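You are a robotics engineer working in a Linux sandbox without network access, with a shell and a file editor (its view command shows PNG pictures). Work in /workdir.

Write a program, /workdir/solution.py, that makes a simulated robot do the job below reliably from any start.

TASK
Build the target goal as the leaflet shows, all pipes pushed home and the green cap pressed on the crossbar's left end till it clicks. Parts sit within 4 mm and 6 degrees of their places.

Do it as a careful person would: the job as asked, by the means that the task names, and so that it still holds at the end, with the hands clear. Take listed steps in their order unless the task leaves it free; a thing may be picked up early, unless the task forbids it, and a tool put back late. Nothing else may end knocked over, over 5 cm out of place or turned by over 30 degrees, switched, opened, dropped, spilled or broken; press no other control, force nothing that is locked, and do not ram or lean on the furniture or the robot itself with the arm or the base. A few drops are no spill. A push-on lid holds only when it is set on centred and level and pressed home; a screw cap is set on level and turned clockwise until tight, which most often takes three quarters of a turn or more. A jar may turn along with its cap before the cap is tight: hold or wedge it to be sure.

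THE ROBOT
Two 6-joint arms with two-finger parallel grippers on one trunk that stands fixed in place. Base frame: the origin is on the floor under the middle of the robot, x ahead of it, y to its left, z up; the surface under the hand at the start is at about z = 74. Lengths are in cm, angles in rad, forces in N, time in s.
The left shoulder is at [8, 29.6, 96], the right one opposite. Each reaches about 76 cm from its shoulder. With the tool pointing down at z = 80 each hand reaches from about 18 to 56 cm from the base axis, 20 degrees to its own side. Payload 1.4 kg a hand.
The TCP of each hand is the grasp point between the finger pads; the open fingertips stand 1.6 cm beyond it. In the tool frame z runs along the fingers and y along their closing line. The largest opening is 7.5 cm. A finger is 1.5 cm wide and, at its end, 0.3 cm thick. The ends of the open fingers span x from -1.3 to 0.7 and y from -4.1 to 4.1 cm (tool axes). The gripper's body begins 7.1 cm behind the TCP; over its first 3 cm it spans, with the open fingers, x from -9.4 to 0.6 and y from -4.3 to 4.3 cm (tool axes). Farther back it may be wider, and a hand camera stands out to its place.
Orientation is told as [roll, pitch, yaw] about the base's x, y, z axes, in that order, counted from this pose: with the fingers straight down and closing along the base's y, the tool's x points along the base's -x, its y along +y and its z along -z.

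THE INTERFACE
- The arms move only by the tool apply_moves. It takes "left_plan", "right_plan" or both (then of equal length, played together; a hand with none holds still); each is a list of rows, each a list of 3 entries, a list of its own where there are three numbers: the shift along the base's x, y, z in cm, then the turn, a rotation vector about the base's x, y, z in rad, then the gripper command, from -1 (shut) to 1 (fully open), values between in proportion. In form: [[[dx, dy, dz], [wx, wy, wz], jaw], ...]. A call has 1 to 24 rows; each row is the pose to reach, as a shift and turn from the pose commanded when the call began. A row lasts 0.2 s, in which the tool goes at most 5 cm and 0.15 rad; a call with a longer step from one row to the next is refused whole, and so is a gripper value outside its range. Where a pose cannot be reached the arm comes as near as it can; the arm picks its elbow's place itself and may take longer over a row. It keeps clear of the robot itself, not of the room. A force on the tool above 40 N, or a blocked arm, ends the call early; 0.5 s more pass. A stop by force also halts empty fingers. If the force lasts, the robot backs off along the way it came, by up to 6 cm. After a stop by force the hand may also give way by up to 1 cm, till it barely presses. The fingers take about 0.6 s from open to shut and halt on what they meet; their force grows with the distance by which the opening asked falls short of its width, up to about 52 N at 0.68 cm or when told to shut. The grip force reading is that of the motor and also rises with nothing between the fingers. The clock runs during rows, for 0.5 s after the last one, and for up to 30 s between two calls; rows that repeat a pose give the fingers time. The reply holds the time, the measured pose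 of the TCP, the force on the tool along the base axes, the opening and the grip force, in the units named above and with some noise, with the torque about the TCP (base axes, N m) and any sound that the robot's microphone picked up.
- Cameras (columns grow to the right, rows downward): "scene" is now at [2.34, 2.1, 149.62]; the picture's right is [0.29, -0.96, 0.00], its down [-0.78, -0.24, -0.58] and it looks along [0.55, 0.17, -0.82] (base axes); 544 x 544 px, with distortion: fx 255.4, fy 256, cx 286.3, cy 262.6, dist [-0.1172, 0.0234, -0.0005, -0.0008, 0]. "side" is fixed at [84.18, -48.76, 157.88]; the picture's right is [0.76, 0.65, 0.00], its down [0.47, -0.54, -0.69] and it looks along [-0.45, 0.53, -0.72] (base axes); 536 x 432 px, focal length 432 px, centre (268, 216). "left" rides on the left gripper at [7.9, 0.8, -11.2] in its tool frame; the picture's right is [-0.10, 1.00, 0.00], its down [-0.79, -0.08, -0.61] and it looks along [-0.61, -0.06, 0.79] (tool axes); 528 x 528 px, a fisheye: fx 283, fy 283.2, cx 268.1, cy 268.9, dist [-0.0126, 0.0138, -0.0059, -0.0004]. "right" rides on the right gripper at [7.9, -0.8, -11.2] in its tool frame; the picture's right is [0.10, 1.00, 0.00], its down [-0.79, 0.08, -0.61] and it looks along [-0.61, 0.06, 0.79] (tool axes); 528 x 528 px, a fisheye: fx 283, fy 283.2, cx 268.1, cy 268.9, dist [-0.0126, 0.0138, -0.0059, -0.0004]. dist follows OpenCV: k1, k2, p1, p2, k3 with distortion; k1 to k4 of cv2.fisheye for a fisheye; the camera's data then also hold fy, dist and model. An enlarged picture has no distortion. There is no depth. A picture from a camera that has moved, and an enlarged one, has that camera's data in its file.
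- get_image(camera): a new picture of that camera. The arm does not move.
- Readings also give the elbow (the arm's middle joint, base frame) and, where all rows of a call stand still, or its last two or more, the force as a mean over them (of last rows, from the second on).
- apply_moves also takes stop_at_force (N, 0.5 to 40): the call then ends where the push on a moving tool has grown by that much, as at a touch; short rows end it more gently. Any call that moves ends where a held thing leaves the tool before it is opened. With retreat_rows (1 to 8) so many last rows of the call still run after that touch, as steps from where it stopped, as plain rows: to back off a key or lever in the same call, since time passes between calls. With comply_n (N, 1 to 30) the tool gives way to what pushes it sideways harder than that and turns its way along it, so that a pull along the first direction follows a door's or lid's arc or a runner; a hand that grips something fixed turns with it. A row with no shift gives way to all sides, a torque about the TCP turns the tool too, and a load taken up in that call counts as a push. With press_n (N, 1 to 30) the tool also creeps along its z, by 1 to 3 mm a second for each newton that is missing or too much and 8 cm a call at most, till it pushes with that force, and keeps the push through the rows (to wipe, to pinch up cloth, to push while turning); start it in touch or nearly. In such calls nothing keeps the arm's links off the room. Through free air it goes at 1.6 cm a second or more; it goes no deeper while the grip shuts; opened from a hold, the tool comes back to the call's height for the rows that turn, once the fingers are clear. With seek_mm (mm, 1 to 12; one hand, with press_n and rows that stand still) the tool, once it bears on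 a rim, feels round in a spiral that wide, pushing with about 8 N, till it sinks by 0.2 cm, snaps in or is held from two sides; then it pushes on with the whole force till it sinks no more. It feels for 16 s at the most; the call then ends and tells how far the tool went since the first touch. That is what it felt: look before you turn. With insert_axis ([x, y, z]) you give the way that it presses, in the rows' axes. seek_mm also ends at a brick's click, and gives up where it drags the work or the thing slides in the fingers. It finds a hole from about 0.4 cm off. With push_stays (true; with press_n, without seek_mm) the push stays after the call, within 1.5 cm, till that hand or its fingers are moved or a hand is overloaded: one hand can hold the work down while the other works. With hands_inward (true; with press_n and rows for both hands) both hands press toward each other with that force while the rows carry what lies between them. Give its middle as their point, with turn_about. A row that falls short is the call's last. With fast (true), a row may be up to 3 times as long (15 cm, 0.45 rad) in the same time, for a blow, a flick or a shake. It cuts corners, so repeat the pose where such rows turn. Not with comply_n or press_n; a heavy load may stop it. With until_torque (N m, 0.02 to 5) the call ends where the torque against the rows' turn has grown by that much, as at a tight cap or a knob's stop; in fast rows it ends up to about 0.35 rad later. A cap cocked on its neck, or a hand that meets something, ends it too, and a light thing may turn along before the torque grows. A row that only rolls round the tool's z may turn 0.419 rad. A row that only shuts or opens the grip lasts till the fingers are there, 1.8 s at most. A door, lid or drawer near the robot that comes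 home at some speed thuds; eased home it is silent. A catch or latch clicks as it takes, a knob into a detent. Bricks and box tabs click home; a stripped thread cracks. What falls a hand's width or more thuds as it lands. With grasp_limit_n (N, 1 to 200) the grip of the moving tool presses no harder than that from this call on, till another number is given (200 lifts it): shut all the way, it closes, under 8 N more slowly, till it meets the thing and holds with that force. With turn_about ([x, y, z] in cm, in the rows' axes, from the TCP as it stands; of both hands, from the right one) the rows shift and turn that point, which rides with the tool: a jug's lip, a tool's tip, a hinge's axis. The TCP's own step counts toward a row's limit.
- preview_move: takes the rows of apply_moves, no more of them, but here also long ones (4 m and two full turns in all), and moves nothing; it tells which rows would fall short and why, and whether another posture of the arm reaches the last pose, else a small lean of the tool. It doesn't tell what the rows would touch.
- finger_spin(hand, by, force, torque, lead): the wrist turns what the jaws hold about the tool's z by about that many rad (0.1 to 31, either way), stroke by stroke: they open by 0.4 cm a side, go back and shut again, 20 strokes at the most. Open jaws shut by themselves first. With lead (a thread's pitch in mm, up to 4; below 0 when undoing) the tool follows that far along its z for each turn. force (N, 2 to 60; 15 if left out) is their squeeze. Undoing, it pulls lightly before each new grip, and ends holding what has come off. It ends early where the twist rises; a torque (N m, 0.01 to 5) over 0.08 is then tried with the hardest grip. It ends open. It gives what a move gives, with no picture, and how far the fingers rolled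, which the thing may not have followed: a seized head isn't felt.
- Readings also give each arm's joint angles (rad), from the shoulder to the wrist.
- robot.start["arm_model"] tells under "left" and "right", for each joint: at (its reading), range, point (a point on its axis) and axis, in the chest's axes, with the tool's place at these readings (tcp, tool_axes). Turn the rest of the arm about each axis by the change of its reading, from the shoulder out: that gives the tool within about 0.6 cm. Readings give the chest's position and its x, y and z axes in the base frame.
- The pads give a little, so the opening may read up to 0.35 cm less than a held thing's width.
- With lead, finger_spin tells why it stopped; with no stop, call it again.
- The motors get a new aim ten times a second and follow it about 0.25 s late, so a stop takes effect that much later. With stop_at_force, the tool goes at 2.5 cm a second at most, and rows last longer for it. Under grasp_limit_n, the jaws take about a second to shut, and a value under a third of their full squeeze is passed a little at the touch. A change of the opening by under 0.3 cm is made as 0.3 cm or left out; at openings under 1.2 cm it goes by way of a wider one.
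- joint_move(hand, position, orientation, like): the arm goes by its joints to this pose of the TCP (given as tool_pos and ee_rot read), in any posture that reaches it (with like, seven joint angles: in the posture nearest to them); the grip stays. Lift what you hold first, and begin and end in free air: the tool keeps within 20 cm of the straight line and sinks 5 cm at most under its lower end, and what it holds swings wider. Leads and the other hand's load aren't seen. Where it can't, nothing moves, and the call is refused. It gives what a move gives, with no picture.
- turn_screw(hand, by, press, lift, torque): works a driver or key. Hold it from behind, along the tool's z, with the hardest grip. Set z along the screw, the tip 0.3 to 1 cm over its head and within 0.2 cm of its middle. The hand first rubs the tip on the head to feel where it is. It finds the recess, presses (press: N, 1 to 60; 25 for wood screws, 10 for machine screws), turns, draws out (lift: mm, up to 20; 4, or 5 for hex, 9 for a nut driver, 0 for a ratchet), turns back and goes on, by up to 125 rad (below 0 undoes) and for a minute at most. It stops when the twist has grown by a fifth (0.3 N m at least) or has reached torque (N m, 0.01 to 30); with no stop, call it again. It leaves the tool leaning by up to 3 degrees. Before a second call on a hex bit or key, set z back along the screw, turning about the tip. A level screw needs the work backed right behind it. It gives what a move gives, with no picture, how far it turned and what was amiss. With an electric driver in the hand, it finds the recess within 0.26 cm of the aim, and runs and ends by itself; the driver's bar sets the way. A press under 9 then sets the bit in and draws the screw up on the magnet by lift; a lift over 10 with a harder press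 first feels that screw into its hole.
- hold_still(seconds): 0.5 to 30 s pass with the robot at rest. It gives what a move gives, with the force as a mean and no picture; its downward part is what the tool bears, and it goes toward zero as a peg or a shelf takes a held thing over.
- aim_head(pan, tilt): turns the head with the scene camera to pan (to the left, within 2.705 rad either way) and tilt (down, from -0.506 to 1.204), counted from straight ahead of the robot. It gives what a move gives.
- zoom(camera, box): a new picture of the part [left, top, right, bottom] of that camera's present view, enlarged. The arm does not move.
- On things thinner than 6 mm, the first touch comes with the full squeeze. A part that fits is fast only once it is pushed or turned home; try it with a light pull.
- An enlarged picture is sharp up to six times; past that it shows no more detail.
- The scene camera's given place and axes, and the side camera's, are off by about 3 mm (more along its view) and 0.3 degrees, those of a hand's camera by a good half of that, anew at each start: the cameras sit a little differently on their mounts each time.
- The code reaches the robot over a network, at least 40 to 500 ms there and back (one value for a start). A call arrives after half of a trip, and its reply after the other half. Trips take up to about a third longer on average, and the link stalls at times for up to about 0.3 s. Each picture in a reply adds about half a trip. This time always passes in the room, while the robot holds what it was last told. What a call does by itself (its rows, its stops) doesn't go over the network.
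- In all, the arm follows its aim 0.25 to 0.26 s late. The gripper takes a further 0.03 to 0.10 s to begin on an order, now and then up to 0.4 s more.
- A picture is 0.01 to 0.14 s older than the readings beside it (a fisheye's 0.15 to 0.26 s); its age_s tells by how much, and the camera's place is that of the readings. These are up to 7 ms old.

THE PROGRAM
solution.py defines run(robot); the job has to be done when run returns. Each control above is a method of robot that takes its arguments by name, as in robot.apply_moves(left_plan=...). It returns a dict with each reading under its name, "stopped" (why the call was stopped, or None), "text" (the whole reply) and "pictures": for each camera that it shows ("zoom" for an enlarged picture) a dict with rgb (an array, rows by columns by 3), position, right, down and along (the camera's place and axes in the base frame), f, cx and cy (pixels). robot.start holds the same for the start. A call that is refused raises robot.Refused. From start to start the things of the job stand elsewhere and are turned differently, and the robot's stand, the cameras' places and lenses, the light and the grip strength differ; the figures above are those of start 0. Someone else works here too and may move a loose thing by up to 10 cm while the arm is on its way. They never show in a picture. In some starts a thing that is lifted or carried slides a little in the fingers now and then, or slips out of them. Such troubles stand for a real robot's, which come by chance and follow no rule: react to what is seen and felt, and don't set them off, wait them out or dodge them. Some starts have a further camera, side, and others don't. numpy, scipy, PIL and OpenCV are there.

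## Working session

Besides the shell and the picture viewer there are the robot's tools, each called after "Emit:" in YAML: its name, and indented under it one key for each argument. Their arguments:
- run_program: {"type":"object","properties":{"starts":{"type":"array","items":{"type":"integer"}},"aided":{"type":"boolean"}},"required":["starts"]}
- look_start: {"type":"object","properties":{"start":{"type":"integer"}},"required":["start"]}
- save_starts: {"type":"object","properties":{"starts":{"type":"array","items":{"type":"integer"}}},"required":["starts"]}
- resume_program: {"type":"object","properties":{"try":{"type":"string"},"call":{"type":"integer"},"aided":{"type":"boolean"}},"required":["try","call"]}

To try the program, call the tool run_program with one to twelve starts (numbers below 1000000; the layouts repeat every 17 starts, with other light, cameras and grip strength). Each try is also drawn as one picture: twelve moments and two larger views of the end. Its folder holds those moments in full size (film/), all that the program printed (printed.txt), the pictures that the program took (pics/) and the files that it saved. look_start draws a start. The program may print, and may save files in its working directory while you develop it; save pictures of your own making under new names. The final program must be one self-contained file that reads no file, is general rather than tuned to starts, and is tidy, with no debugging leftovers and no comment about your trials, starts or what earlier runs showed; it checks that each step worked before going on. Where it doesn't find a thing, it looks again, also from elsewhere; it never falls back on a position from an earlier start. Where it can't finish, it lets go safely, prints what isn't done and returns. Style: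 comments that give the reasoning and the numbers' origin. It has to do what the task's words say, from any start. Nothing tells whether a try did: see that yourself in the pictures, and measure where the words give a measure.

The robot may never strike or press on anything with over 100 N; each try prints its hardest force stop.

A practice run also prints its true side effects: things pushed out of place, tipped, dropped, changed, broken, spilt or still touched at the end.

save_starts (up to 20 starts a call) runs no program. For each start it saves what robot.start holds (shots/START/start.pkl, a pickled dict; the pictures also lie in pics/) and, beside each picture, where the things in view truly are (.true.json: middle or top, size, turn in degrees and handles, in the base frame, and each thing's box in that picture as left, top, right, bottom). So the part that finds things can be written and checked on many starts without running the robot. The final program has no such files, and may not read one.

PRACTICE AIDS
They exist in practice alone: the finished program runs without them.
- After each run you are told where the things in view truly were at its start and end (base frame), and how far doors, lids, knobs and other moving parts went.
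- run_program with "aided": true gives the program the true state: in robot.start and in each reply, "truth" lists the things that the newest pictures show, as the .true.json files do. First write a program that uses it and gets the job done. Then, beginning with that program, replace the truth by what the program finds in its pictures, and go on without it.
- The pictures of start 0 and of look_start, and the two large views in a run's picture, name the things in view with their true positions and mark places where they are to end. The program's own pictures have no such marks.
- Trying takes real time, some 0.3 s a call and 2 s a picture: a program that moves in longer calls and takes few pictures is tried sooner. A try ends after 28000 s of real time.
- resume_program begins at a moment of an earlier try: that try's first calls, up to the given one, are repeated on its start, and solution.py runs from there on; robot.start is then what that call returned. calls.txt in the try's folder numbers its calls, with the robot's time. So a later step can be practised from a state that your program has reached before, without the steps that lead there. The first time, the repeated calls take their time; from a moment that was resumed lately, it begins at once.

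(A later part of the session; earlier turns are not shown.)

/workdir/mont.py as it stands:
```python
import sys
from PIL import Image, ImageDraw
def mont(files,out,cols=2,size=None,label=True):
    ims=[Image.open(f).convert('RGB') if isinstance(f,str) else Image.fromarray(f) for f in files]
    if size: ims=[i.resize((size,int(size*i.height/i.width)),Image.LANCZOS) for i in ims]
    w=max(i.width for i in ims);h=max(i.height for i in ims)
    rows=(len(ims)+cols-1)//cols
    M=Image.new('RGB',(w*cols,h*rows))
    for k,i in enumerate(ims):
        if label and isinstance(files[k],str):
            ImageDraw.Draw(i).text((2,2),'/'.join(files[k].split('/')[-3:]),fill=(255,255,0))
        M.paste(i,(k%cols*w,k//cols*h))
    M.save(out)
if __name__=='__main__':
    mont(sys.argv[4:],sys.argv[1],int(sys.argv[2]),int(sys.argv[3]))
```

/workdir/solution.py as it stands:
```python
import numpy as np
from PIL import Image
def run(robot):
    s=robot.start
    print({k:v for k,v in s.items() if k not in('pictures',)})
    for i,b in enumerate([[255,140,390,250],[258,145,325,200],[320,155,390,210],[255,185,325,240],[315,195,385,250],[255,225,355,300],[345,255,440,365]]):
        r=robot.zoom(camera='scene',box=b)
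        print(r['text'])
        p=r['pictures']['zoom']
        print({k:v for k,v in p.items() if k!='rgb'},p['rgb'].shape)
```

View /workdir/tmp/a.png

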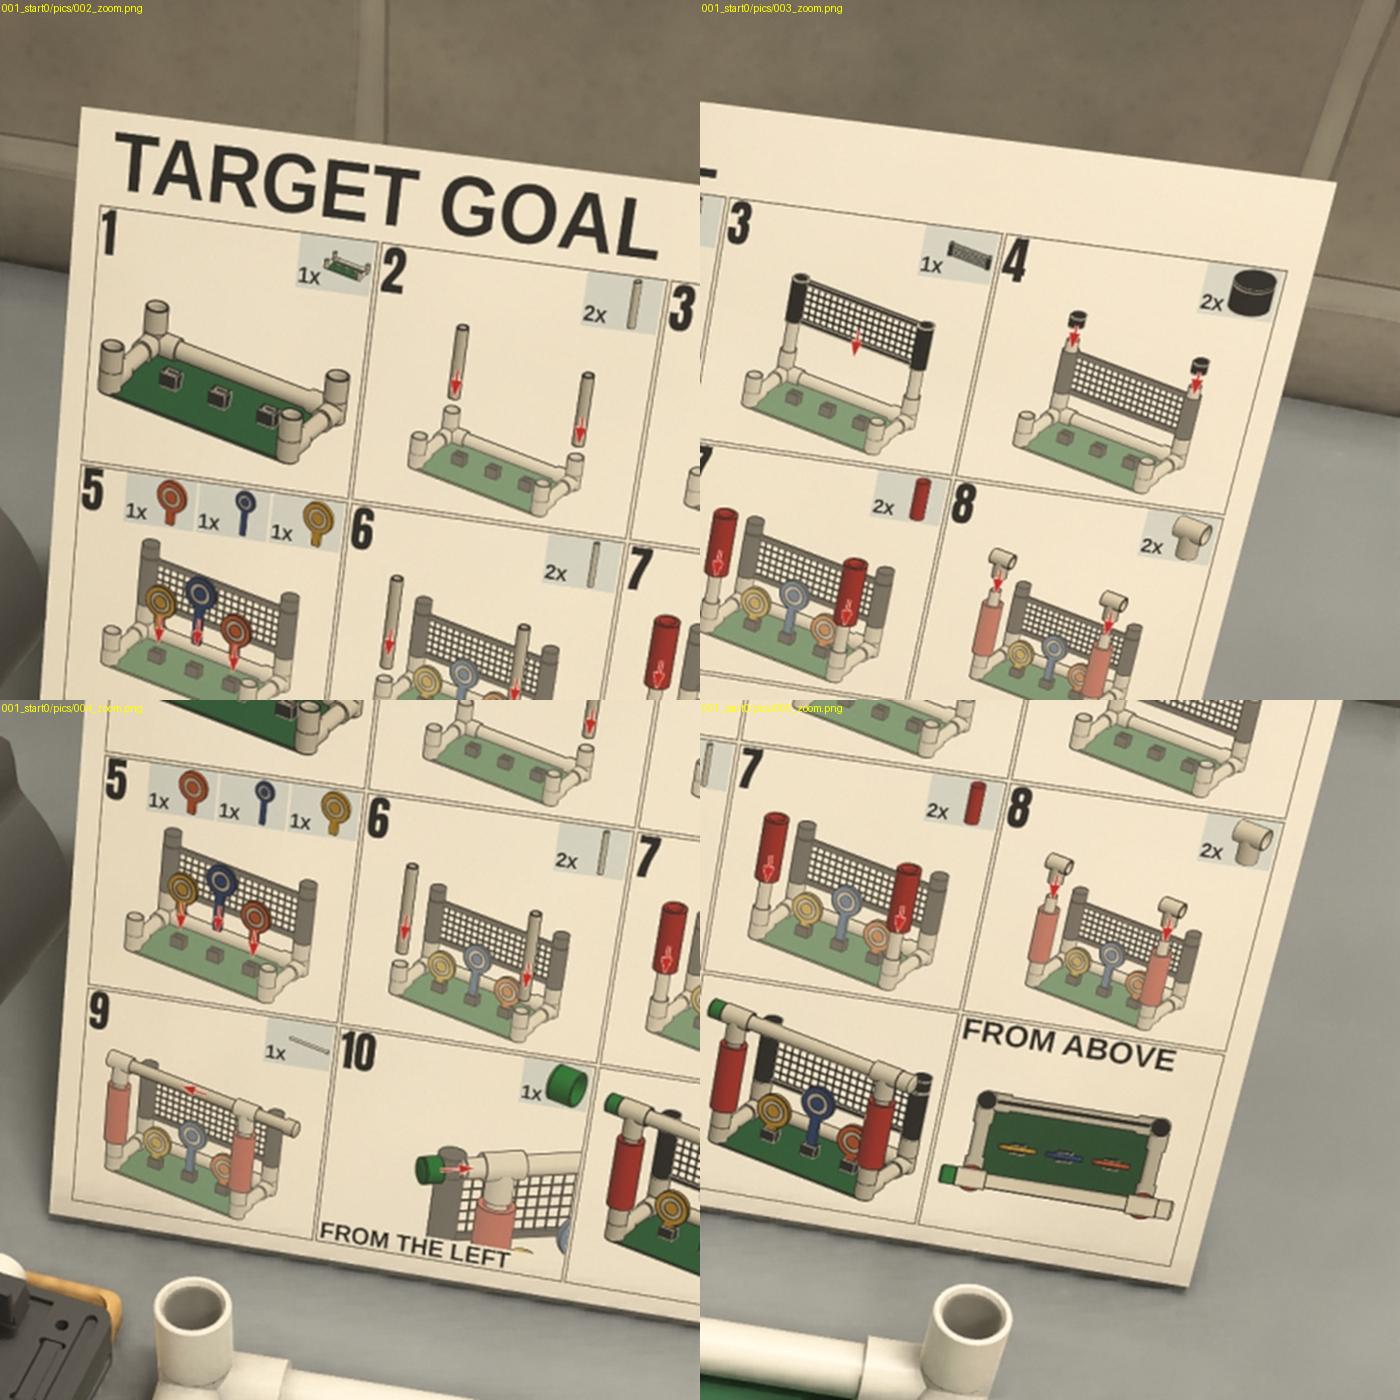

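View /workdir/tmp/b.png

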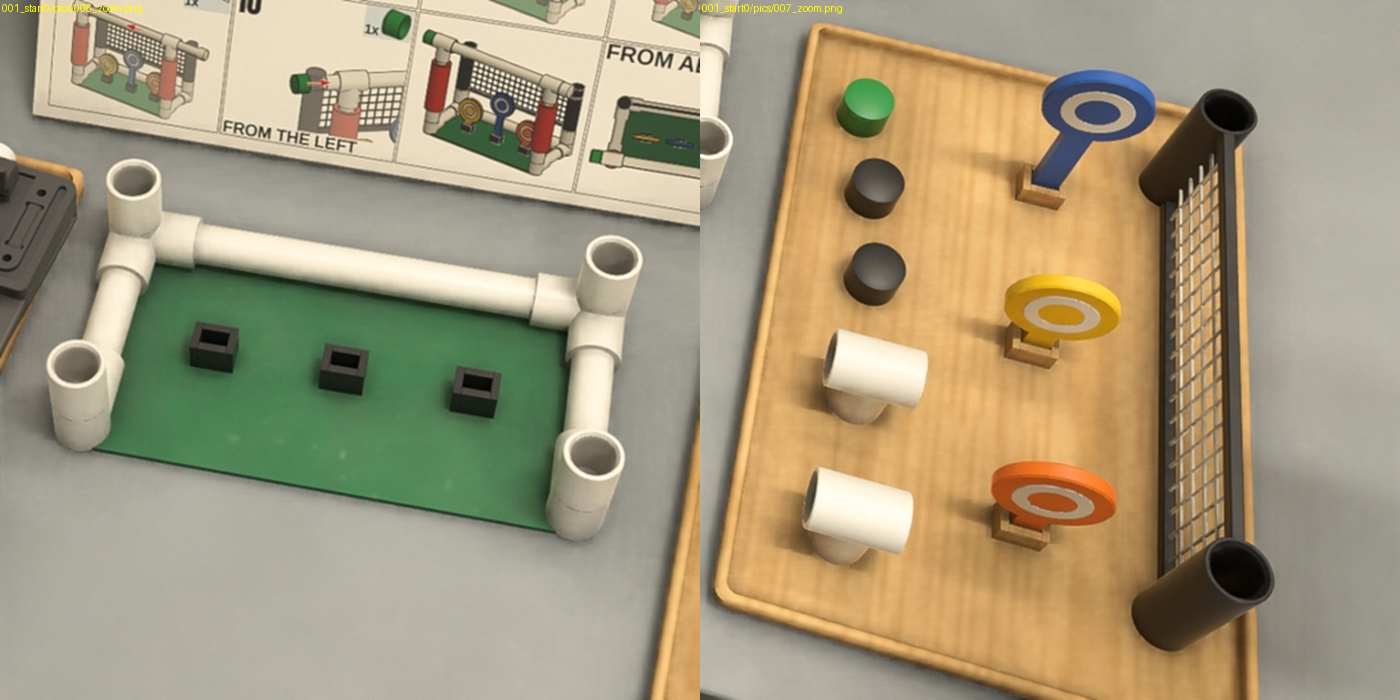

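```bash
cd /workdir; cat > tmp/l.py <<'E'
import json,glob,pickle
for s in range(17):
    T={}
    for f in glob.glob(f'shots/{s}/pics/*.true.json'):
        for t in json.load(open(f))['things']:
            T[(t['name'],tuple(t['centre']))]=t
    st=pickle.load(open(f'shots/{s}/start.pkl','rb'))
    print(s,st['left_tool_pos'],st['right_tool_pos'],st['head pan, tilt'],st['chest position'],list(st['pictures']), st['pictures']['scene']['position'],st['pictures']['side']['position'])
    print('   ','; '.join(f"{k[0][:6]} {k[1][0]},{k[1][1]},{k[1][2]} {t['yaw']:.0f}" for k,t in sorted(T.items())))
E
python3 tmp/l.py; python3 mont.py tmp/a.png 3 536 shots/{1,2,3,4,5,6,7,8,9}/pics/000_side.png
```

```text
0 [30.85, 25.02, 96.04] [30.5, -38.28, 96.02] [0.293, 0.953] [-0.01, 0.01, 96.01] ['scene', 'right', 'left', 'side'] [  2.34   2.1  149.62] [ 84.18 -48.76 157.88]
    blue t 54.8,-21.5,80.4 -90; crossb 44.8,43.1,76.9 -90; goal f 54.4,10.5,76.9 -85; long p 36.3,32.1,76.9 -90; long p 36.3,37.6,76.9 -90; net pa 44.8,-28.5,78.6 0; orange 34.8,-21.5,78.4 -90; post p 35.1,54.7,79.5 -30; post p 56.9,49.9,80.1 -101; short  54.8,32.1,76.9 -90; short  54.8,37.6,76.9 -90; slip c 46.3,-13.0,75.7 -90; slip c 51.7,-12.4,75.7 61; tee fi 31.8,-13.0,77.3 -90; tee fi 39.3,-13.0,77.3 -90; yellow 44.8,-21.5,78.4 -90
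1 [29.71, 15.42, 99.68] [28.2, -42.83, 99.2] [-0.038, 1.131] [-0.01, 0.01, 96.0] ['scene', 'right', 'left', 'side'] [  1.49  -0.23 148.42] [ 69.86 -97.8  177.64]
    blue t 49.8,-31.5,80.4 -90; crossb 41.0,32.8,76.9 -91; goal f 45.8,-0.6,76.9 -83; long p 32.3,21.9,76.9 -91; long p 32.4,27.4,76.9 -91; net pa 43.9,-45.5,78.0 -175; orange 29.8,-31.5,78.4 -90; post p 32.0,39.2,80.1 -34; post p 48.4,45.8,79.5 -2; short  50.8,21.6,76.9 -91; short  50.9,27.1,76.9 -91; slip c 45.6,-29.8,75.7 162; slip c 47.3,-23.0,75.7 -90; tee fi 26.8,-23.0,77.3 -90; tee fi 34.3,-23.0,77.3 -90; yellow 39.8,-31.5,78.4 -90
2 [29.96, 14.95, 96.13] [31.7, -10.44, 96.19] [-0.042, 1.103] [0.01, -0.0, 96.0] ['scene', 'right', 'left', 'side'] [  1.69  -0.26 148.6 ] [ 76.17 -73.68 142.87]
    blue t 49.8,-31.5,80.4 -90; crossb 39.4,32.2,76.9 -92; goal f 38.0,-0.7,76.9 -99; long p 30.6,21.5,76.9 -92; long p 30.8,27.0,76.9 -92; net pa 40.7,-45.5,78.0 -3; orange 29.8,-31.5,78.4 -90; post p 34.5,38.7,80.1 68; post p 49.6,47.0,79.5 -164; short  49.1,20.9,76.9 -92; short  49.3,26.4,76.9 -92; slip c 41.3,-23.0,75.7 -90; slip c 46.2,-25.4,75.7 -54; tee fi 26.8,-23.0,77.3 -90; tee fi 34.3,-23.0,77.3 -90; yellow 39.8,-31.5,78.4 -90
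3 [27.33, 44.29, 95.98] [25.07, -48.18, 95.98] [-0.103, 1.147] [0.01, -0.0, 95.98] ['scene', 'right', 'left', 'side'] [  1.36  -0.62 148.33] [ 53.93 -91.58 149.19]
    blue t 54.8,-41.5,80.4 -90; crossb 44.8,23.1,76.9 -90; goal f 46.4,-9.9,76.9 -108; long p 36.3,12.1,76.9 -90; long p 36.3,17.6,76.9 -90; net pa 50.9,-56.2,78.0 0; orange 34.8,-41.5,78.4 -90; post p 29.2,35.0,79.5 -122; post p 39.0,34.7,79.5 74; short  54.8,12.1,76.9 -90; short  54.8,17.6,76.9 -90; slip c 46.9,-35.1,75.7 -125; slip c 52.3,-33.0,75.7 -90; tee fi 31.8,-33.0,77.3 -90; tee fi 39.3,-33.0,77.3 -90; yellow 44.8,-41.5,78.4 -90
4 [26.7, 6.17, 98.61] [30.67, -12.6, 100.06] [-0.195, 1.098] [-0.02, 0.02, 96.0] ['scene', 'right', 'left', 'side'] [  1.6   -1.23 148.62] [ -15.52 -144.16  193.84]
    blue t 49.8,-41.5,80.4 -90; crossb 39.1,22.3,76.9 -87; goal f 43.9,-10.4,76.9 -94; long p 30.8,16.4,76.9 -87; long p 31.1,10.9,76.9 -87; net pa 44.3,-56.6,78.0 -5; orange 29.8,-41.5,78.4 -90; post p 48.5,28.7,80.1 -15; post p 52.3,36.9,79.5 70; short  49.3,17.2,76.9 -87; short  49.6,11.7,76.9 -87; slip c 41.3,-33.0,75.7 -90; slip c 47.3,-33.0,75.7 -90; tee fi 26.8,-33.0,77.3 -90; tee fi 34.3,-33.0,77.3 -90; yellow 39.8,-41.5,78.4 -90
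5 [31.08, 12.05, 96.29] [30.52, -29.69, 95.87] [-0.155, 1.134] [0.0, -0.02, 95.99] ['scene', 'right', 'left', 'side'] [  1.4   -0.94 148.4 ] [ 64.25 -84.23 142.61]
    blue t 44.8,-36.5,80.4 -90; crossb 36.2,28.8,76.9 -88; goal f 37.6,-4.9,76.9 -82; long p 27.9,23.0,76.9 -88; long p 28.1,17.5,76.9 -88; net pa 36.2,-51.2,78.0 -178; orange 24.8,-36.5,78.4 -90; post p 24.0,35.1,80.1 -142; post p 43.1,34.5,80.1 -88; short  46.4,23.7,76.9 -88; short  46.6,18.2,76.9 -88; slip c 36.3,-28.0,75.7 -90; slip c 38.8,-32.3,75.7 7; tee fi 21.8,-28.0,77.3 -90; tee fi 29.3,-28.0,77.3 -90; yellow 34.8,-36.5,78.4 -90
6 [34.52, 19.51, 96.07] [30.91, -11.86, 96.19] [-0.051, 1.098] [-0.0, 0.01, 95.99] ['scene', 'right', 'left', 'side'] [  1.72  -0.31 148.63] [ 74.6  -56.24 157.68]
    blue t 49.8,-36.5,80.4 -90; crossb 38.3,27.8,76.9 -90; goal f 46.9,-5.8,76.9 -92; long p 29.9,16.7,76.9 -90; long p 29.9,22.2,76.9 -90; net pa 39.8,-43.5,78.6 0; orange 29.8,-36.5,78.4 -90; post p 40.3,33.1,80.1 1; post p 41.5,41.3,79.5 1; short  48.4,16.9,76.9 -90; short  48.4,22.4,76.9 -90; slip c 41.3,-28.0,75.7 -90; slip c 45.6,-34.4,75.7 127; tee fi 26.8,-28.0,77.3 -90; tee fi 34.3,-28.0,77.3 -90; yellow 39.8,-36.5,78.4 -90
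7 [26.23, 46.71, 95.98] [26.39, -46.16, 95.84] [0.047, 0.824] [0.01, 0.02, 96.0] ['scene', 'right', 'left', 'side'] [  3.34   0.37 150.6 ] [ 32.28 -57.78 167.87]
    blue t 64.8,-36.5,80.4 -90; crossb 54.8,28.1,76.9 -90; goal f 58.7,-6.1,76.9 -90; long p 46.3,17.1,76.9 -90; long p 46.3,22.6,76.9 -90; net pa 54.8,-43.5,78.6 0; orange 44.8,-36.5,78.4 -90; post p 39.6,34.8,80.1 162; post p 44.8,42.0,79.5 -136; short  64.8,17.1,76.9 -90; short  64.8,22.6,76.9 -90; slip c 58.7,-32.5,75.7 1; slip c 64.9,-29.4,75.7 -173; tee fi 41.8,-28.0,77.3 -90; tee fi 49.3,-28.0,77.3 -90; yellow 54.8,-36.5,78.4 -90
8 [28.81, 16.75, 100.29] [30.96, -11.63, 96.22] [-0.01, 1.045] [0.01, 0.0, 95.98] ['scene', 'right', 'left', 'side'] [ 2.0800e+00 -7.0000e-02  1.4897e+02] [ 81.2  -73.34 137.32]
    blue t 54.8,-36.5,80.4 -90; crossb 44.6,26.6,76.9 -90; goal f 44.8,-5.4,76.9 -95; long p 36.1,15.6,76.9 -90; long p 36.1,21.1,76.9 -90; net pa 44.8,-43.5,78.6 0; orange 34.8,-36.5,78.4 -90; post p 38.5,40.8,79.5 -112; post p 46.1,42.3,79.5 -55; short  54.6,15.7,76.9 -90; short  54.6,21.2,76.9 -90; slip c 50.0,-33.0,75.7 169; slip c 52.3,-28.0,75.7 -90; tee fi 31.8,-28.0,77.3 -90; tee fi 39.3,-28.0,77.3 -90; yellow 44.8,-36.5,78.4 -90
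9 [35.17, 18.34, 96.24] [26.3, -46.33, 95.97] [-0.094, 0.963] [-0.01, -0.02, 96.01] ['scene', 'right', 'left', 'side'] [  2.56  -0.68 149.54] [ 84.86 -46.02 164.85]
    blue t 59.8,-36.5,80.4 -90; crossb 51.6,27.2,76.9 -92; goal f 55.1,-5.2,76.9 -89; long p 42.8,16.5,76.9 -92; long p 42.9,21.9,76.9 -92; net pa 49.8,-43.5,78.6 0; orange 39.8,-36.5,78.4 -90; post p 38.1,32.9,80.1 -110; post p 59.1,40.7,79.5 -88; short  61.2,15.9,76.9 -92; short  61.4,21.4,76.9 -92; slip c 52.6,-27.5,75.7 -78; slip c 54.2,-32.5,75.7 -68; tee fi 36.8,-28.0,77.3 -90; tee fi 44.3,-28.0,77.3 -90; yellow 49.8,-36.5,78.4 -90
10 [30.1, 14.9, 96.23] [30.11, -14.09, 101.25] [-0.077, 1.051] [0.01, 0.01, 95.99] ['scene', 'right', 'left', 'side'] [  2.02  -0.51 148.93] [ 61.14 -60.99 163.73]
    blue t 54.8,-36.5,80.4 -90; crossb 45.9,28.7,76.9 -90; goal f 46.0,-6.0,76.9 -96; long p 37.4,23.1,76.9 -90; long p 37.5,17.6,76.9 -90; net pa 44.8,-43.5,78.6 0; orange 34.8,-36.5,78.4 -90; post p 32.5,34.3,80.1 24; post p 42.4,34.8,80.1 175; short  55.9,23.3,76.9 -90; short  56.0,17.8,76.9 -90; slip c 44.7,-28.4,75.7 167; slip c 50.2,-32.4,75.7 180; tee fi 31.8,-28.0,77.3 -90; tee fi 39.3,-28.0,77.3 -90; yellow 44.8,-36.5,78.4 -90
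11 [31.38, 11.53, 96.25] [30.6, -29.86, 95.94] [-0.033, 0.953] [0.02, -0.01, 95.98] ['scene', 'right', 'left', 'side'] [  2.65  -0.23 149.61] [ 29.89 -82.9  141.82]
    blue t 49.8,-36.5,80.4 -90; crossb 39.8,28.1,76.9 -90; goal f 44.1,-4.6,76.9 -94; long p 31.3,17.1,76.9 -90; long p 31.3,22.6,76.9 -90; net pa 39.8,-43.5,78.6 0; orange 29.8,-36.5,78.4 -90; post p 24.4,34.9,80.1 165; post p 35.9,41.3,79.5 13; short  49.8,17.1,76.9 -90; short  49.8,22.6,76.9 -90; slip c 41.2,-29.9,75.7 -139; slip c 47.3,-28.0,75.7 -90; tee fi 26.8,-28.0,77.3 -90; tee fi 34.3,-28.0,77.3 -90; yellow 39.8,-36.5,78.4 -90
12 [18.72, 51.74, 98.32] [30.63, -38.24, 96.07] [0.255, 1.112] [0.01, 0.01, 96.02] ['scene', 'right', 'left', 'side'] [  1.42   1.57 148.54] [ 52.29 -59.98 162.66]
    blue t 54.8,-21.5,80.4 -90; crossb 45.0,43.5,76.9 -89; goal f 53.6,9.9,76.9 -104; long p 36.6,32.4,76.9 -89; long p 36.6,37.9,76.9 -89; net pa 44.8,-28.5,78.6 0; orange 34.8,-21.5,78.4 -90; post p 42.7,57.4,79.5 -167; post p 50.2,57.1,79.5 171; short  55.1,32.6,76.9 -89; short  55.1,38.1,76.9 -89; slip c 45.7,-13.9,75.7 87; slip c 52.3,-13.0,75.7 -90; tee fi 31.8,-13.0,77.3 -90; tee fi 39.3,-13.0,77.3 -90; yellow 44.8,-21.5,78.4 -90
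13 [28.7, 16.97, 101.1] [30.19, -13.53, 96.14] [-0.005, 1.105] [-0.0, 0.0, 95.99] ['scene', 'right', 'left', 'side'] [ 1.6800e+00 -4.0000e-02  1.4858e+02] [-12.54 -62.71 197.34]
    blue t 49.8,-36.5,80.4 -90; crossb 39.8,28.1,76.9 -90; goal f 40.5,-4.7,76.9 -103; long p 31.3,17.1,76.9 -90; long p 31.3,22.6,76.9 -90; net pa 39.8,-43.5,78.6 0; orange 29.8,-36.5,78.4 -90; post p 31.2,40.9,79.5 164; post p 45.0,33.9,80.1 -11; short  49.8,17.1,76.9 -90; short  49.8,22.6,76.9 -90; slip c 41.3,-28.0,75.7 -90; slip c 45.4,-32.9,75.7 69; tee fi 26.8,-28.0,77.3 -90; tee fi 34.3,-28.0,77.3 -90; yellow 39.8,-36.5,78.4 -90
14 [21.47, 51.11, 98.53] [29.54, -40.33, 95.94] [0.185, 0.958] [-0.0, 0.0, 95.98] ['scene', 'right', 'left', 'side'] [  2.49   1.32 149.57] [ 86.28 -36.09 168.25]
    blue t 54.8,-26.5,80.4 -90; crossb 47.2,37.8,76.9 -91; goal f 46.5,4.9,76.9 -99; long p 38.5,26.9,76.9 -91; long p 38.6,32.4,76.9 -91; net pa 44.8,-33.5,78.6 0; orange 34.8,-26.5,78.4 -90; post p 38.3,51.3,79.5 27; post p 49.7,52.3,79.5 68; short  57.0,26.6,76.9 -91; short  57.1,32.1,76.9 -91; slip c 46.3,-18.0,75.7 -90; slip c 48.5,-23.9,75.7 111; tee fi 31.8,-18.0,77.3 -90; tee fi 39.3,-18.0,77.3 -90; yellow 44.8,-26.5,78.4 -90
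15 [29.68, 14.99, 101.81] [31.04, -11.76, 96.2] [-0.138, 1.131] [0.02, -0.01, 96.0] ['scene', 'right', 'left', 'side'] [  1.44  -0.84 148.42] [ 69.87 -72.3  155.42]
    blue t 44.8,-36.5,80.4 -90; crossb 34.8,28.1,76.9 -90; goal f 44.0,-4.6,76.9 -102; long p 26.3,17.1,76.9 -90; long p 26.3,22.6,76.9 -90; net pa 38.5,-52.9,78.0 1; orange 24.8,-36.5,78.4 -90; post p 39.5,40.4,79.5 -161; post p 41.8,33.5,80.1 -90; short  44.8,17.1,76.9 -90; short  44.8,22.6,76.9 -90; slip c 36.3,-28.0,75.7 -90; slip c 42.3,-28.0,75.7 -90; tee fi 21.8,-28.0,77.3 -90; tee fi 29.3,-28.0,77.3 -90; yellow 34.8,-36.5,78.4 -90
16 [25.97, 46.49, 101.69] [26.62, -46.01, 95.94] [-0.101, 1.091] [-0.01, -0.0, 96.02] ['scene', 'right', 'left', 'side'] [  1.75  -0.64 148.67] [ 68.62 -75.22 156.9 ]
    blue t 59.8,-36.5,80.4 -90; crossb 49.8,28.1,76.9 -90; goal f 54.8,-5.1,76.9 -89; long p 41.3,17.1,76.9 -90; long p 41.3,22.6,76.9 -90; net pa 49.2,-50.3,78.0 176; orange 39.8,-36.5,78.4 -90; post p 36.9,33.7,80.1 73; post p 51.8,41.7,79.5 -112; short  59.8,17.1,76.9 -90; short  59.8,22.6,76.9 -90; slip c 53.3,-33.9,75.7 -104; slip c 57.3,-28.0,75.7 -90; tee fi 36.8,-28.0,77.3 -90; tee fi 44.3,-28.0,77.3 -90; yellow 49.8,-36.5,78.4 -90
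```

View /workdir/tmp/a.png

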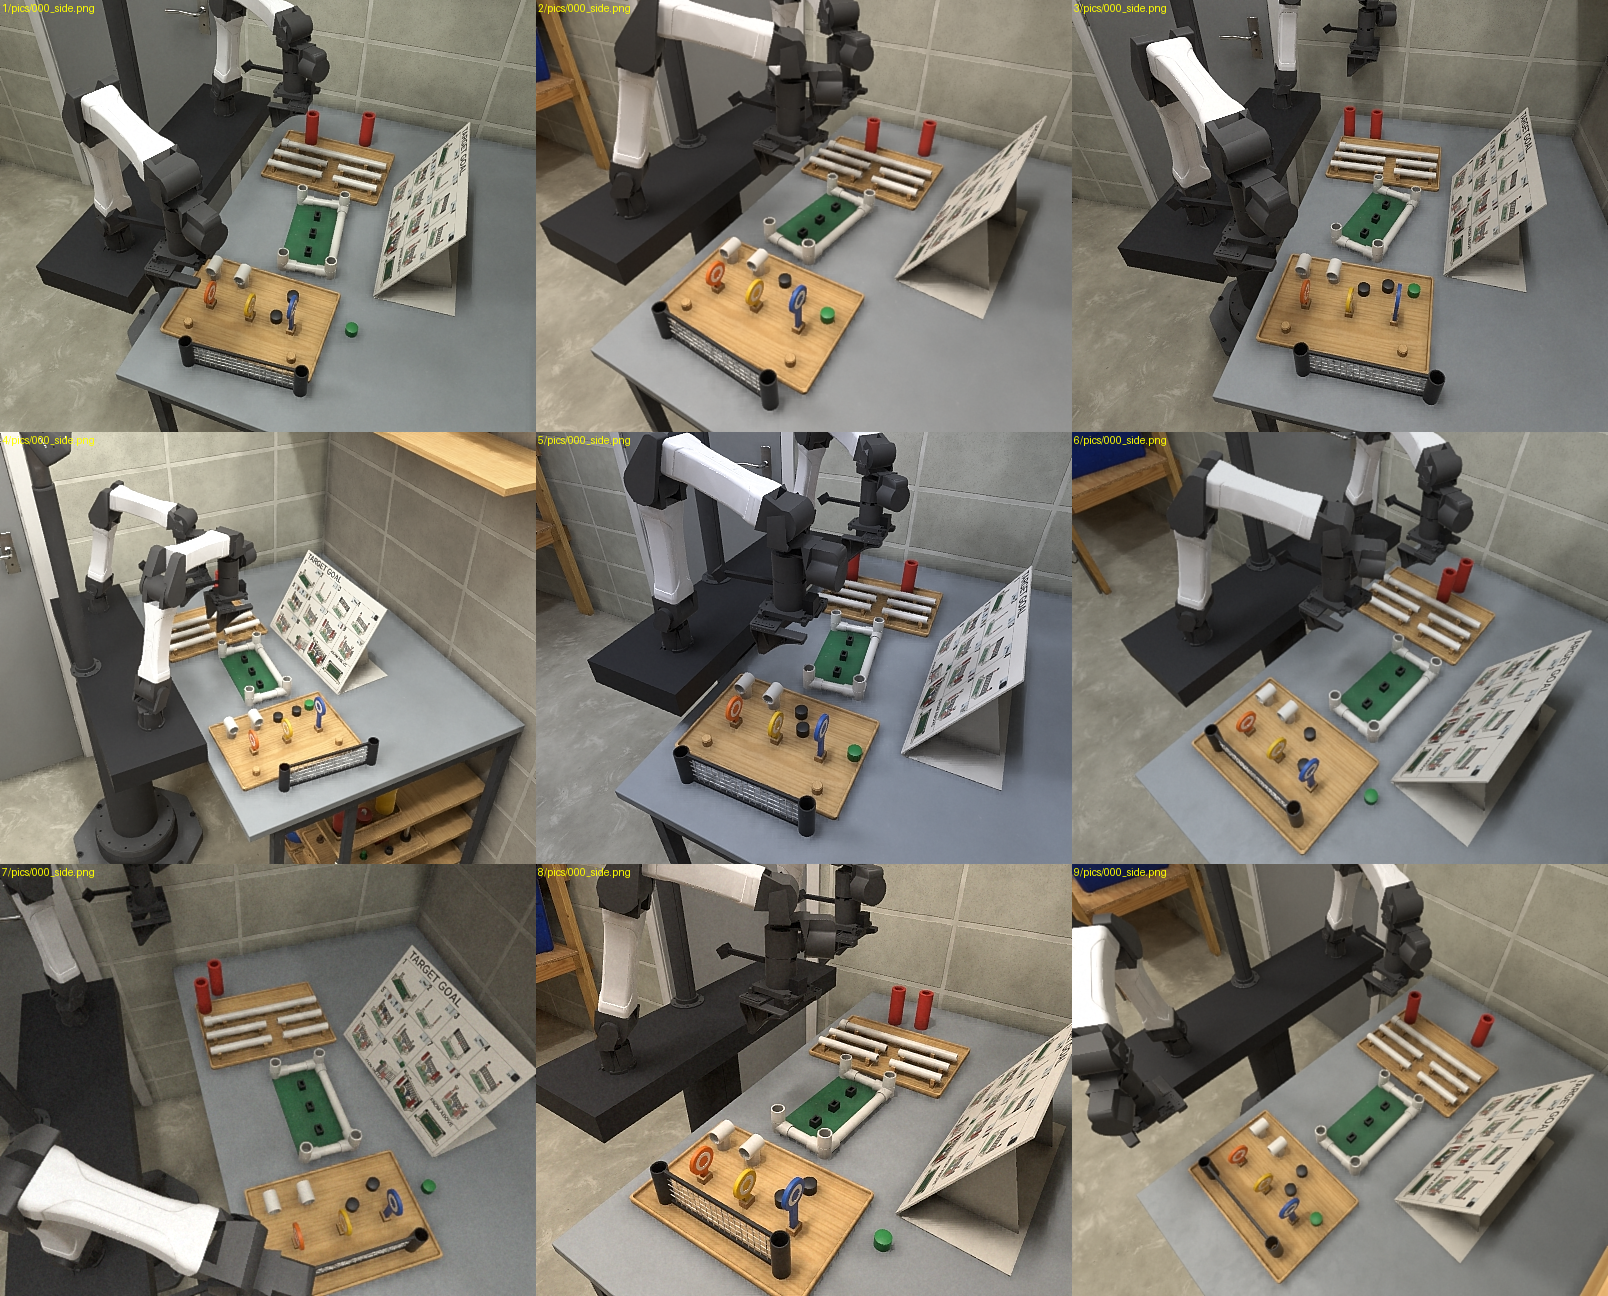

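```bash
cd /workdir; python3 mont.py tmp/a.png 3 544 shots/{2,5,7}/pics/000_scene.png shots/{2,5,7}/pics/000_left.png shots/{2,5,7}/pics/000_right.png; python3 -c "
import numpy,scipy,cv2,PIL;print(numpy.__version__,scipy.__version__,cv2.__version__)
import importlib
for m in ['matplotlib','mujoco','torch','sklearn','numba','skimage']:
    print(m,importlib.util.find_spec(m))
"; which gcc g++; cat shots/*/pics/*.true.json | grep -o '"name": "[a-z ]*"' | sort | uniq -c
```

```text
2.3.5 1.16.1 4.12.0
matplotlib None
torch None
sklearn None
numba None
skimage None
     68 "name": "blue target"
     68 "name": "crossbar"
     68 "name": "goal frame"
    136 "name": "long pipe"
     68 "name": "net panel"
     68 "name": "orange target"
    136 "name": "post pad"
    136 "name": "short pipe"
    136 "name": "slip cap"
    136 "name": "tee fitting"
     68 "name": "yellow target"which: no gcc in (/usr/local/sbin:/usr/local/bin:/usr/sbin:/usr/bin:/sbin:/bin)
which: no g++ in (/usr/local/sbin:/usr/local/bin:/usr/sbin:/usr/bin:/sbin:/bin)
```

View /workdir/tmp/a.png

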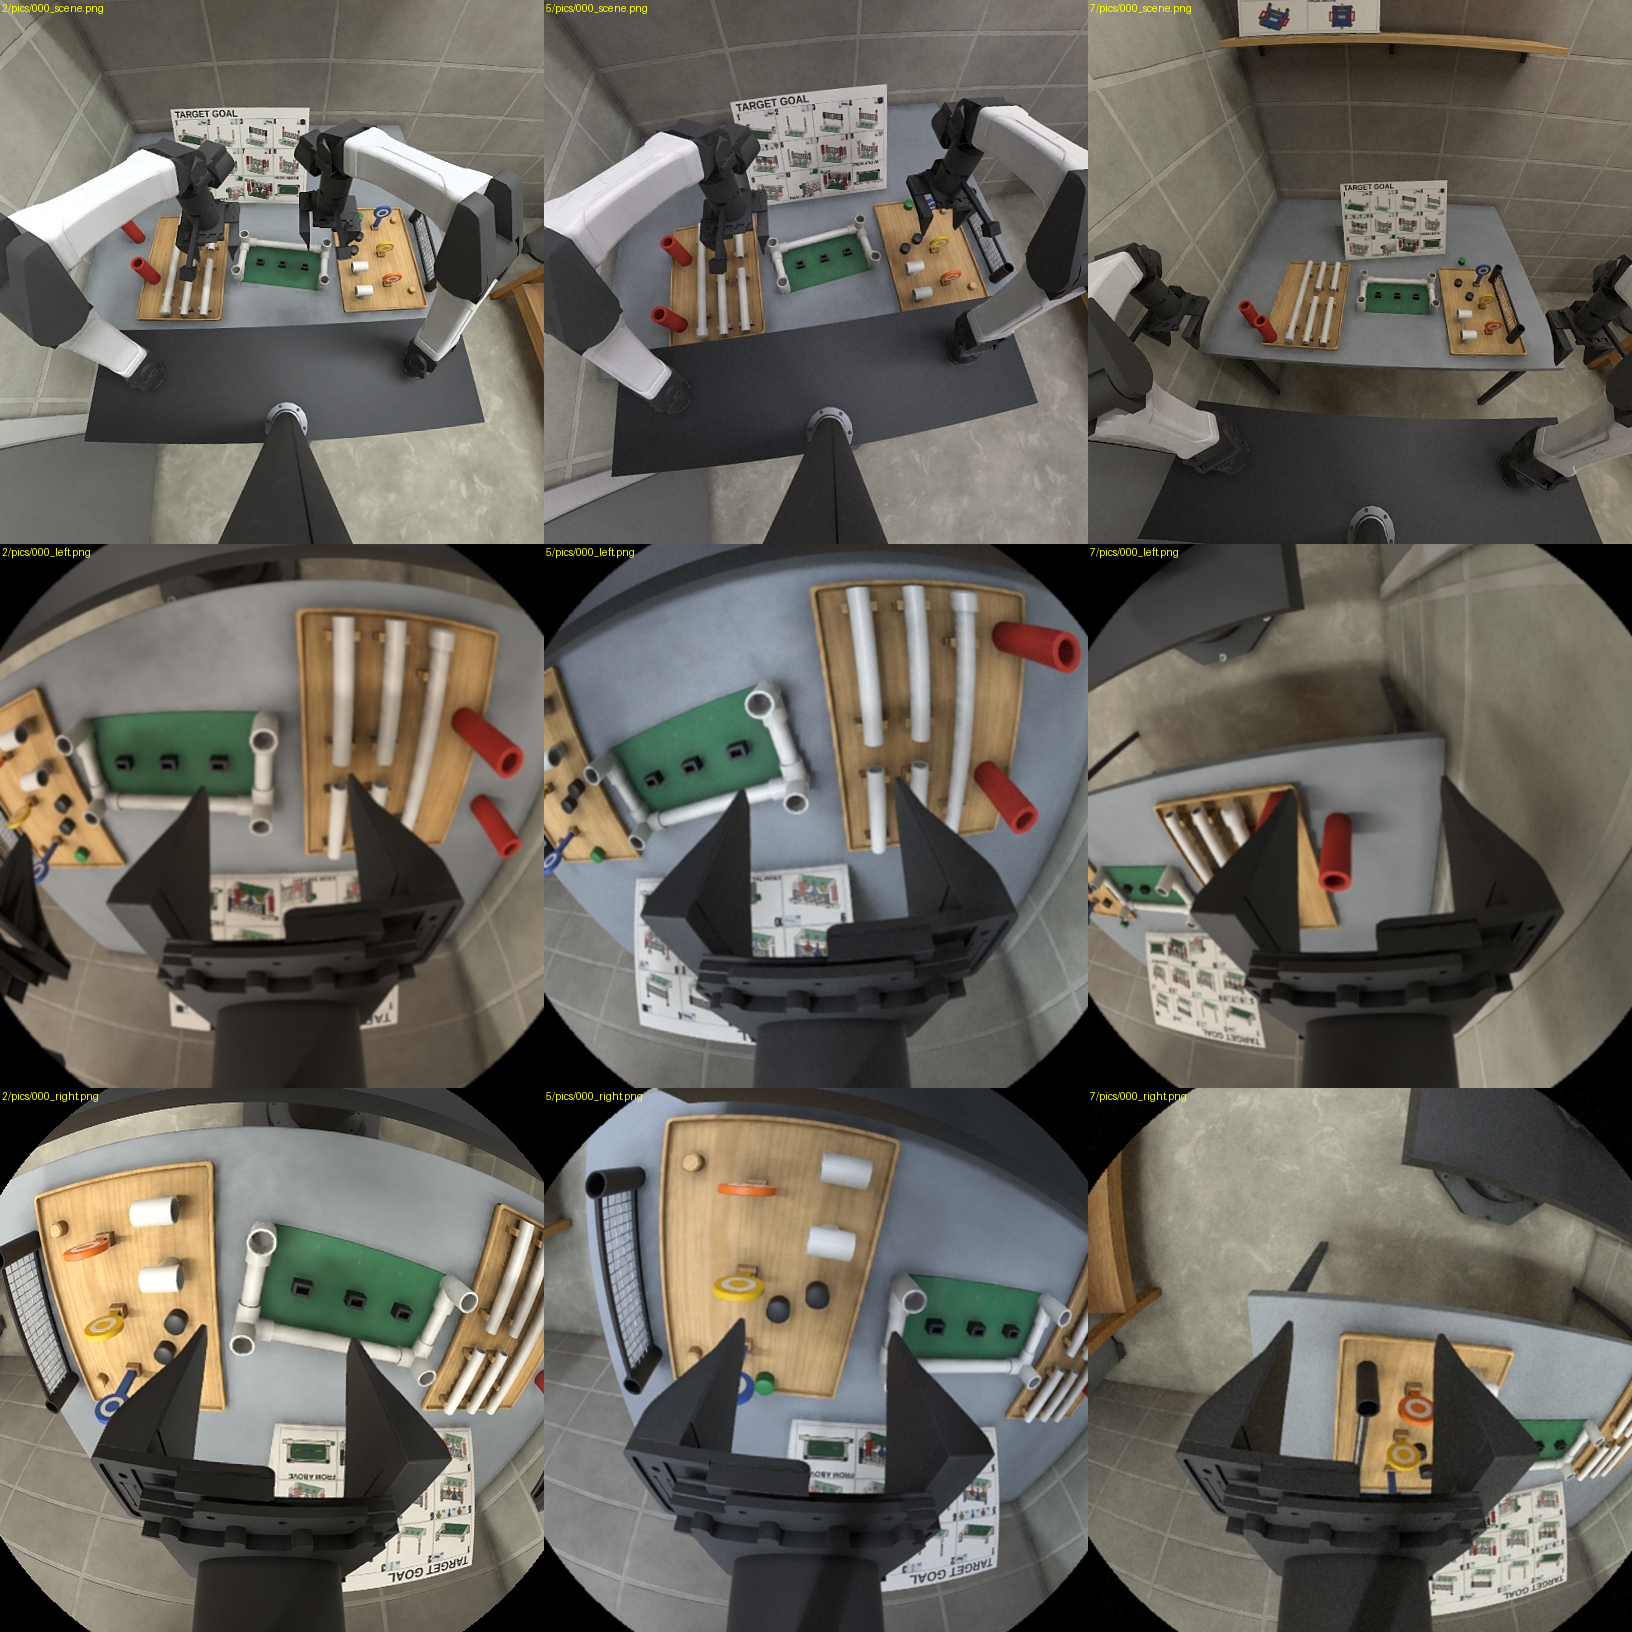

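View /workdir/runs/001_start0/film.png

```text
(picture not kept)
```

```bash
cd /workdir; mkdir -p exp; cat > exp/base.py <<'E'
import numpy as np, pickle, time, os, sys
from scipy.spatial.transform import Rotation as Ro
np.set_printoptions(precision=3,suppress=True,linewidth=200)
R0=np.diag([-1.,1,-1])
def rpy(r,p,y): return Ro.from_euler('xyz',[r,p,y],degrees=True).as_matrix()@R0
class B:
    def __init__(s,robot):
        s.r=robot; s.last=dict(robot.start); s.log=[('start',{},s.strip(robot.start))]
    def strip(s,r):
        d=dict(r); d['pictures']={k:{a:b for a,b in v.items() if a!='rgb'} for k,v in r.get('pictures',{}).items()}; return d
    def call(s,n,**k):
        t=time.time()
        r=getattr(s.r,n)(**k); s.last.update(r); s.log.append((n,k,s.strip(r),time.time()-t)); return r
    def save(s): pickle.dump(s.log,open('log.pkl','wb'))
    def pose(s,h):
        return np.array(s.last[h+'_tool_pos']),Ro.from_euler('xyz',s.last[h+'_ee_rot']).as_matrix()@R0
    def rel(s,h,d,w=(0,0,0),jaw=1,n=None,hold=0,**k):
        d=np.array(d,float);w=np.array(w,float)
        n=n or max(1,int(np.ceil(max(np.linalg.norm(d)/3,np.linalg.norm(w)/.12))))
        rows=[[list(d*(i+1)/n),list(w*(i+1)/n),jaw] for i in range(n)]
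        rows+=[rows[-1]]*hold
        return s.call('apply_moves',**{h+'_plan':rows},**k)
    def go(s,h,p,R,jaw=1,**k):
        p0,Ra=s.pose(h)
        return s.rel(h,np.array(p)-p0,Ro.from_matrix(R@Ra.T).as_rotvec(),jaw,**k)
E
cat > exp/e1.py <<'E'
def run(robot):
    b=B(robot)
    print(os.getcwd(),os.listdir('.'),os.cpu_count())
    r=b.go('left',[40,25,96],rpy(0,0,0)); print(r['text'],list(r),list(r['pictures']))
    r=b.call('get_image',camera='left'); print(r['text'],list(r))
    r=b.call('zoom',camera='left',box=[168,168,368,368]); print(r['text'],list(r))
    r=b.call('preview_move',left_plan=[[[50,0,0],[0,0,0],1]]); print(r['text'],list(r))
    b.go('left',[45,8,90],rpy(0,0,0))
    r=b.call('hold_still',seconds=1); print(r['text'])
    for ax in range(3):
        for sg in [1]*12+[-1]*12:
            d=np.zeros(3);d[ax]=.1*sg
            r=b.rel('left',d)
            print(ax,sg,r['clock'],r['left_tool_pos'],r['left_ee_rot'],r['left_force'],r['left_joint angles'])
    b.save()
    print([ (l[0],round(l[3],2)) for l in b.log[1:12]])
E
cat exp/base.py exp/e1.py > solution.py
```

```text
(no output)
```

Emit:
run_program:
  starts: [0]
  aided: true

```text
start 0: the program ran to its end; ended at 69 s after 78 calls; force stops 0; side effects: none; picture: runs/003_start0/film.png
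truly, at the start (base frame, cm): goal frame middle [54.4, 10.5, 76.9], turned -85.0 degrees; long pipe middle [36.3, 37.6, 76.9], turned -90.0 degrees; short pipe middle [54.8, 37.6, 76.9], turned -90.0 degrees; post pad middle [35.1, 54.7, 79.5], turned -30.0 degrees; tee fitting middle [31.8, -13.0, 77.3], turned -90.0 degrees; slip cap middle [46.3, -13.0, 75.7], turned -90.0 degrees; long pipe middle [36.3, 32.1, 76.9], turned -90.0 degrees; short pipe middle [54.8, 32.1, 76.9], turned -90.0 degrees; post pad middle [56.9, 49.9, 80.1], turned -101.0 degrees; tee fitting middle [39.3, -13.0, 77.3], turned -90.0 degrees; slip cap middle [51.7, -12.4, 75.7], turned 61.0 degrees; net panel middle [44.8, -28.5, 78.6], turned 0.0 degrees; yellow target middle [44.8, -21.5, 78.4], turned -90.0 degrees; blue target middle [54.8, -21.5, 80.4], turned -90.0 degrees; orange target middle [34.8, -21.5, 78.4], turned -90.0 degrees; crossbar middle [44.8, 43.1, 76.9], turned -90.0 degrees
truly, at the end (base frame, cm): goal frame middle [54.4, 10.5, 76.9], turned -85.0 degrees; long pipe middle [36.3, 37.6, 76.9], turned -90.0 degrees; short pipe middle [54.8, 37.6, 76.9], turned -90.0 degrees; post pad middle [35.1, 54.7, 79.5], turned -30.0 degrees; tee fitting middle [31.8, -13.0, 77.3], turned -90.0 degrees; slip cap middle [46.3, -13.0, 75.7], turned -90.0 degrees; long pipe middle [36.3, 32.1, 76.9], turned -90.0 degrees; short pipe middle [54.8, 32.1, 76.9], turned -90.0 degrees; post pad middle [56.9, 49.9, 80.1], turned -101.0 degrees; tee fitting middle [39.3, -13.0, 77.3], turned -90.0 degrees; slip cap middle [51.7, -12.4, 75.7], turned 61.0 degrees; net panel middle [44.8, -28.5, 78.6], turned 0.0 degrees; yellow target middle [44.8, -21.5, 78.4], turned -90.0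 degrees; blue target middle [54.8, -21.5, 80.4], turned -90.0 degrees; orange target middle [34.8, -21.5, 78.4], turned -90.0 degrees; crossbar middle [44.8, 43.1, 76.9], turned -90.0 degrees
 0.977, 0.0, 0.702, 1.485, 1.562, 0.45]
2 1 52.5 [44.97, 8.42, 90.39] [0.0, 0.019, -0.01] [-1.6, 1.8, -0.4] [0.461, 0.979, 0.0, 0.688, 1.492, 1.562, 0.45]
2 1 53.4 [44.92, 8.44, 90.4] [0.002, 0.021, -0.01] [-2.7, 2.2, -0.6] [0.461, 0.979, 0.0, 0.688, 1.494, 1.562, 0.45]
2 1 54.2 [44.92, 8.42, 90.65] [0.0, 0.019, -0.01] [-2.1, 0.5, -0.1] [0.461, 0.979, 0.0, 0.677, 1.503, 1.562, 0.45]
2 1 55.1 [44.89, 8.45, 90.67] [0.002, 0.023, -0.011] [-2.7, 0.0, -0.9] [0.461, 0.979, 0.0, 0.677, 1.504, 1.562, 0.45]
2 1 55.9 [44.9, 8.44, 90.98] [0.0, 0.019, -0.01] [-2.8, 1.3, -1.4] [0.461, 0.981, 0.0, 0.661, 1.515, 1.562, 0.45]
2 1 56.8 [44.93, 8.42, 91.15] [-0.002, 0.016, -0.01] [-3.5, 1.7, -1.0] [0.461, 0.981, 0.0, 0.653, 1.52, 1.562, 0.45]
2 1 57.7 [44.89, 8.45, 91.16] [0.0, 0.017, -0.01] [-2.9, 1.9, -1.8] [0.461, 0.981, 0.0, 0.653, 1.524, 1.562, 0.45]
2 -1 58.5 [44.98, 8.4, 91.32] [-0.002, 0.014, -0.01] [-1.9, 1.4, -0.4] [0.461, 0.981, 0.0, 0.646, 1.525, 1.562, 0.45]
2 -1 59.4 [45.0, 8.4, 91.32] [-0.004, 0.012, -0.01] [-0.9, 0.9, -0.5] [0.459, 0.981, 0.0, 0.648, 1.524, 1.562, 0.45]
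2 -1 60.3 [45.0, 8.4, 91.32] [-0.004, 0.012, -0.01] [-1.1, 1.4, -0.2] [0.459, 0.981, 0.0, 0.648, 1.524, 1.562, 0.45]
2 -1 61.2 [45.01, 8.39, 91.31] [-0.004, 0.012, -0.01] [-0.9, 0.4, -0.5] [0.459, 0.981, 0.0, 0.648, 1.522, 1.562, 0.45]
2 -1 62.1 [45.02, 8.38, 91.31] [-0.004, 0.011, -0.01] [1.3, -0.8, 1.3] [0.461, 0.979, 0.0, 0.651, 1.52, 1.562, 0.45]
2 -1 63.0 [45.0, 8.4, 91.27] [-0.004, 0.012, -0.01] [1.0, -1.0, 1.2] [0.459, 0.979, 0.0, 0.651, 1.52, 1.562, 0.45]
2 -1 64.1 [44.98, 8.4, 91.06] [-0.002, 0.014, -0.01] [0.6, -1.5, 1.7] [0.461, 0.979, 0.0, 0.66, 1.513, 1.562, 0.45]
2 -1 64.9 [44.99, 8.39, 91.05] [-0.002, 0.014, -0.01] [2.5, -0.5, 0.3] [0.461, 0.979, 0.0, 0.66, 1.513, 1.562, 0.45]
2 -1 65.8 [45.0, 8.38, 91.05] [-0.002, 0.014, -0.01] [1.5, -0.6, 0.5] [0.461, 0.979, 0.0, 0.66, 1.513, 1.562, 0.45]
2 -1 66.8 [44.96, 8.39, 90.83] [-0.002, 0.016, -0.01] [1.1, 0.0, 0.8] [0.461, 0.979, 0.0, 0.672, 1.504, 1.562, 0.45]
2 -1 67.6 [45.0, 8.37, 90.82] [-0.002, 0.014, -0.01] [1.2, -0.7, -0.1] [0.461, 0.979, 0.0, 0.672, 1.503, 1.562, 0.45]
2 -1 68.5 [45.08, 8.34, 90.74] [-0.003, 0.012, -0.01] [2.7, -0.1, 0.5] [0.461, 0.977, 0.0, 0.675, 1.497, 1.562, 0.45]
[('apply_moves', 0.92), ('get_image', 1.05), ('zoom', 0.85), ('preview_move', 0.21), ('apply_moves', 1.32), ('hold_still', 0.93), ('apply_moves', 0.83), ('apply_moves', 0.75), ('apply_moves', 0.56), ('apply_moves', 0.57), ('apply_moves', 0.54)]
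```

```bash
cd /workdir; cat runs/002*/printed.txt | cut -c1-900; ls runs/002*
```

```text
cat: 'runs/002*/printed.txt': No such file or directory
ls: cannot access 'runs/002*': No such file or directory
```

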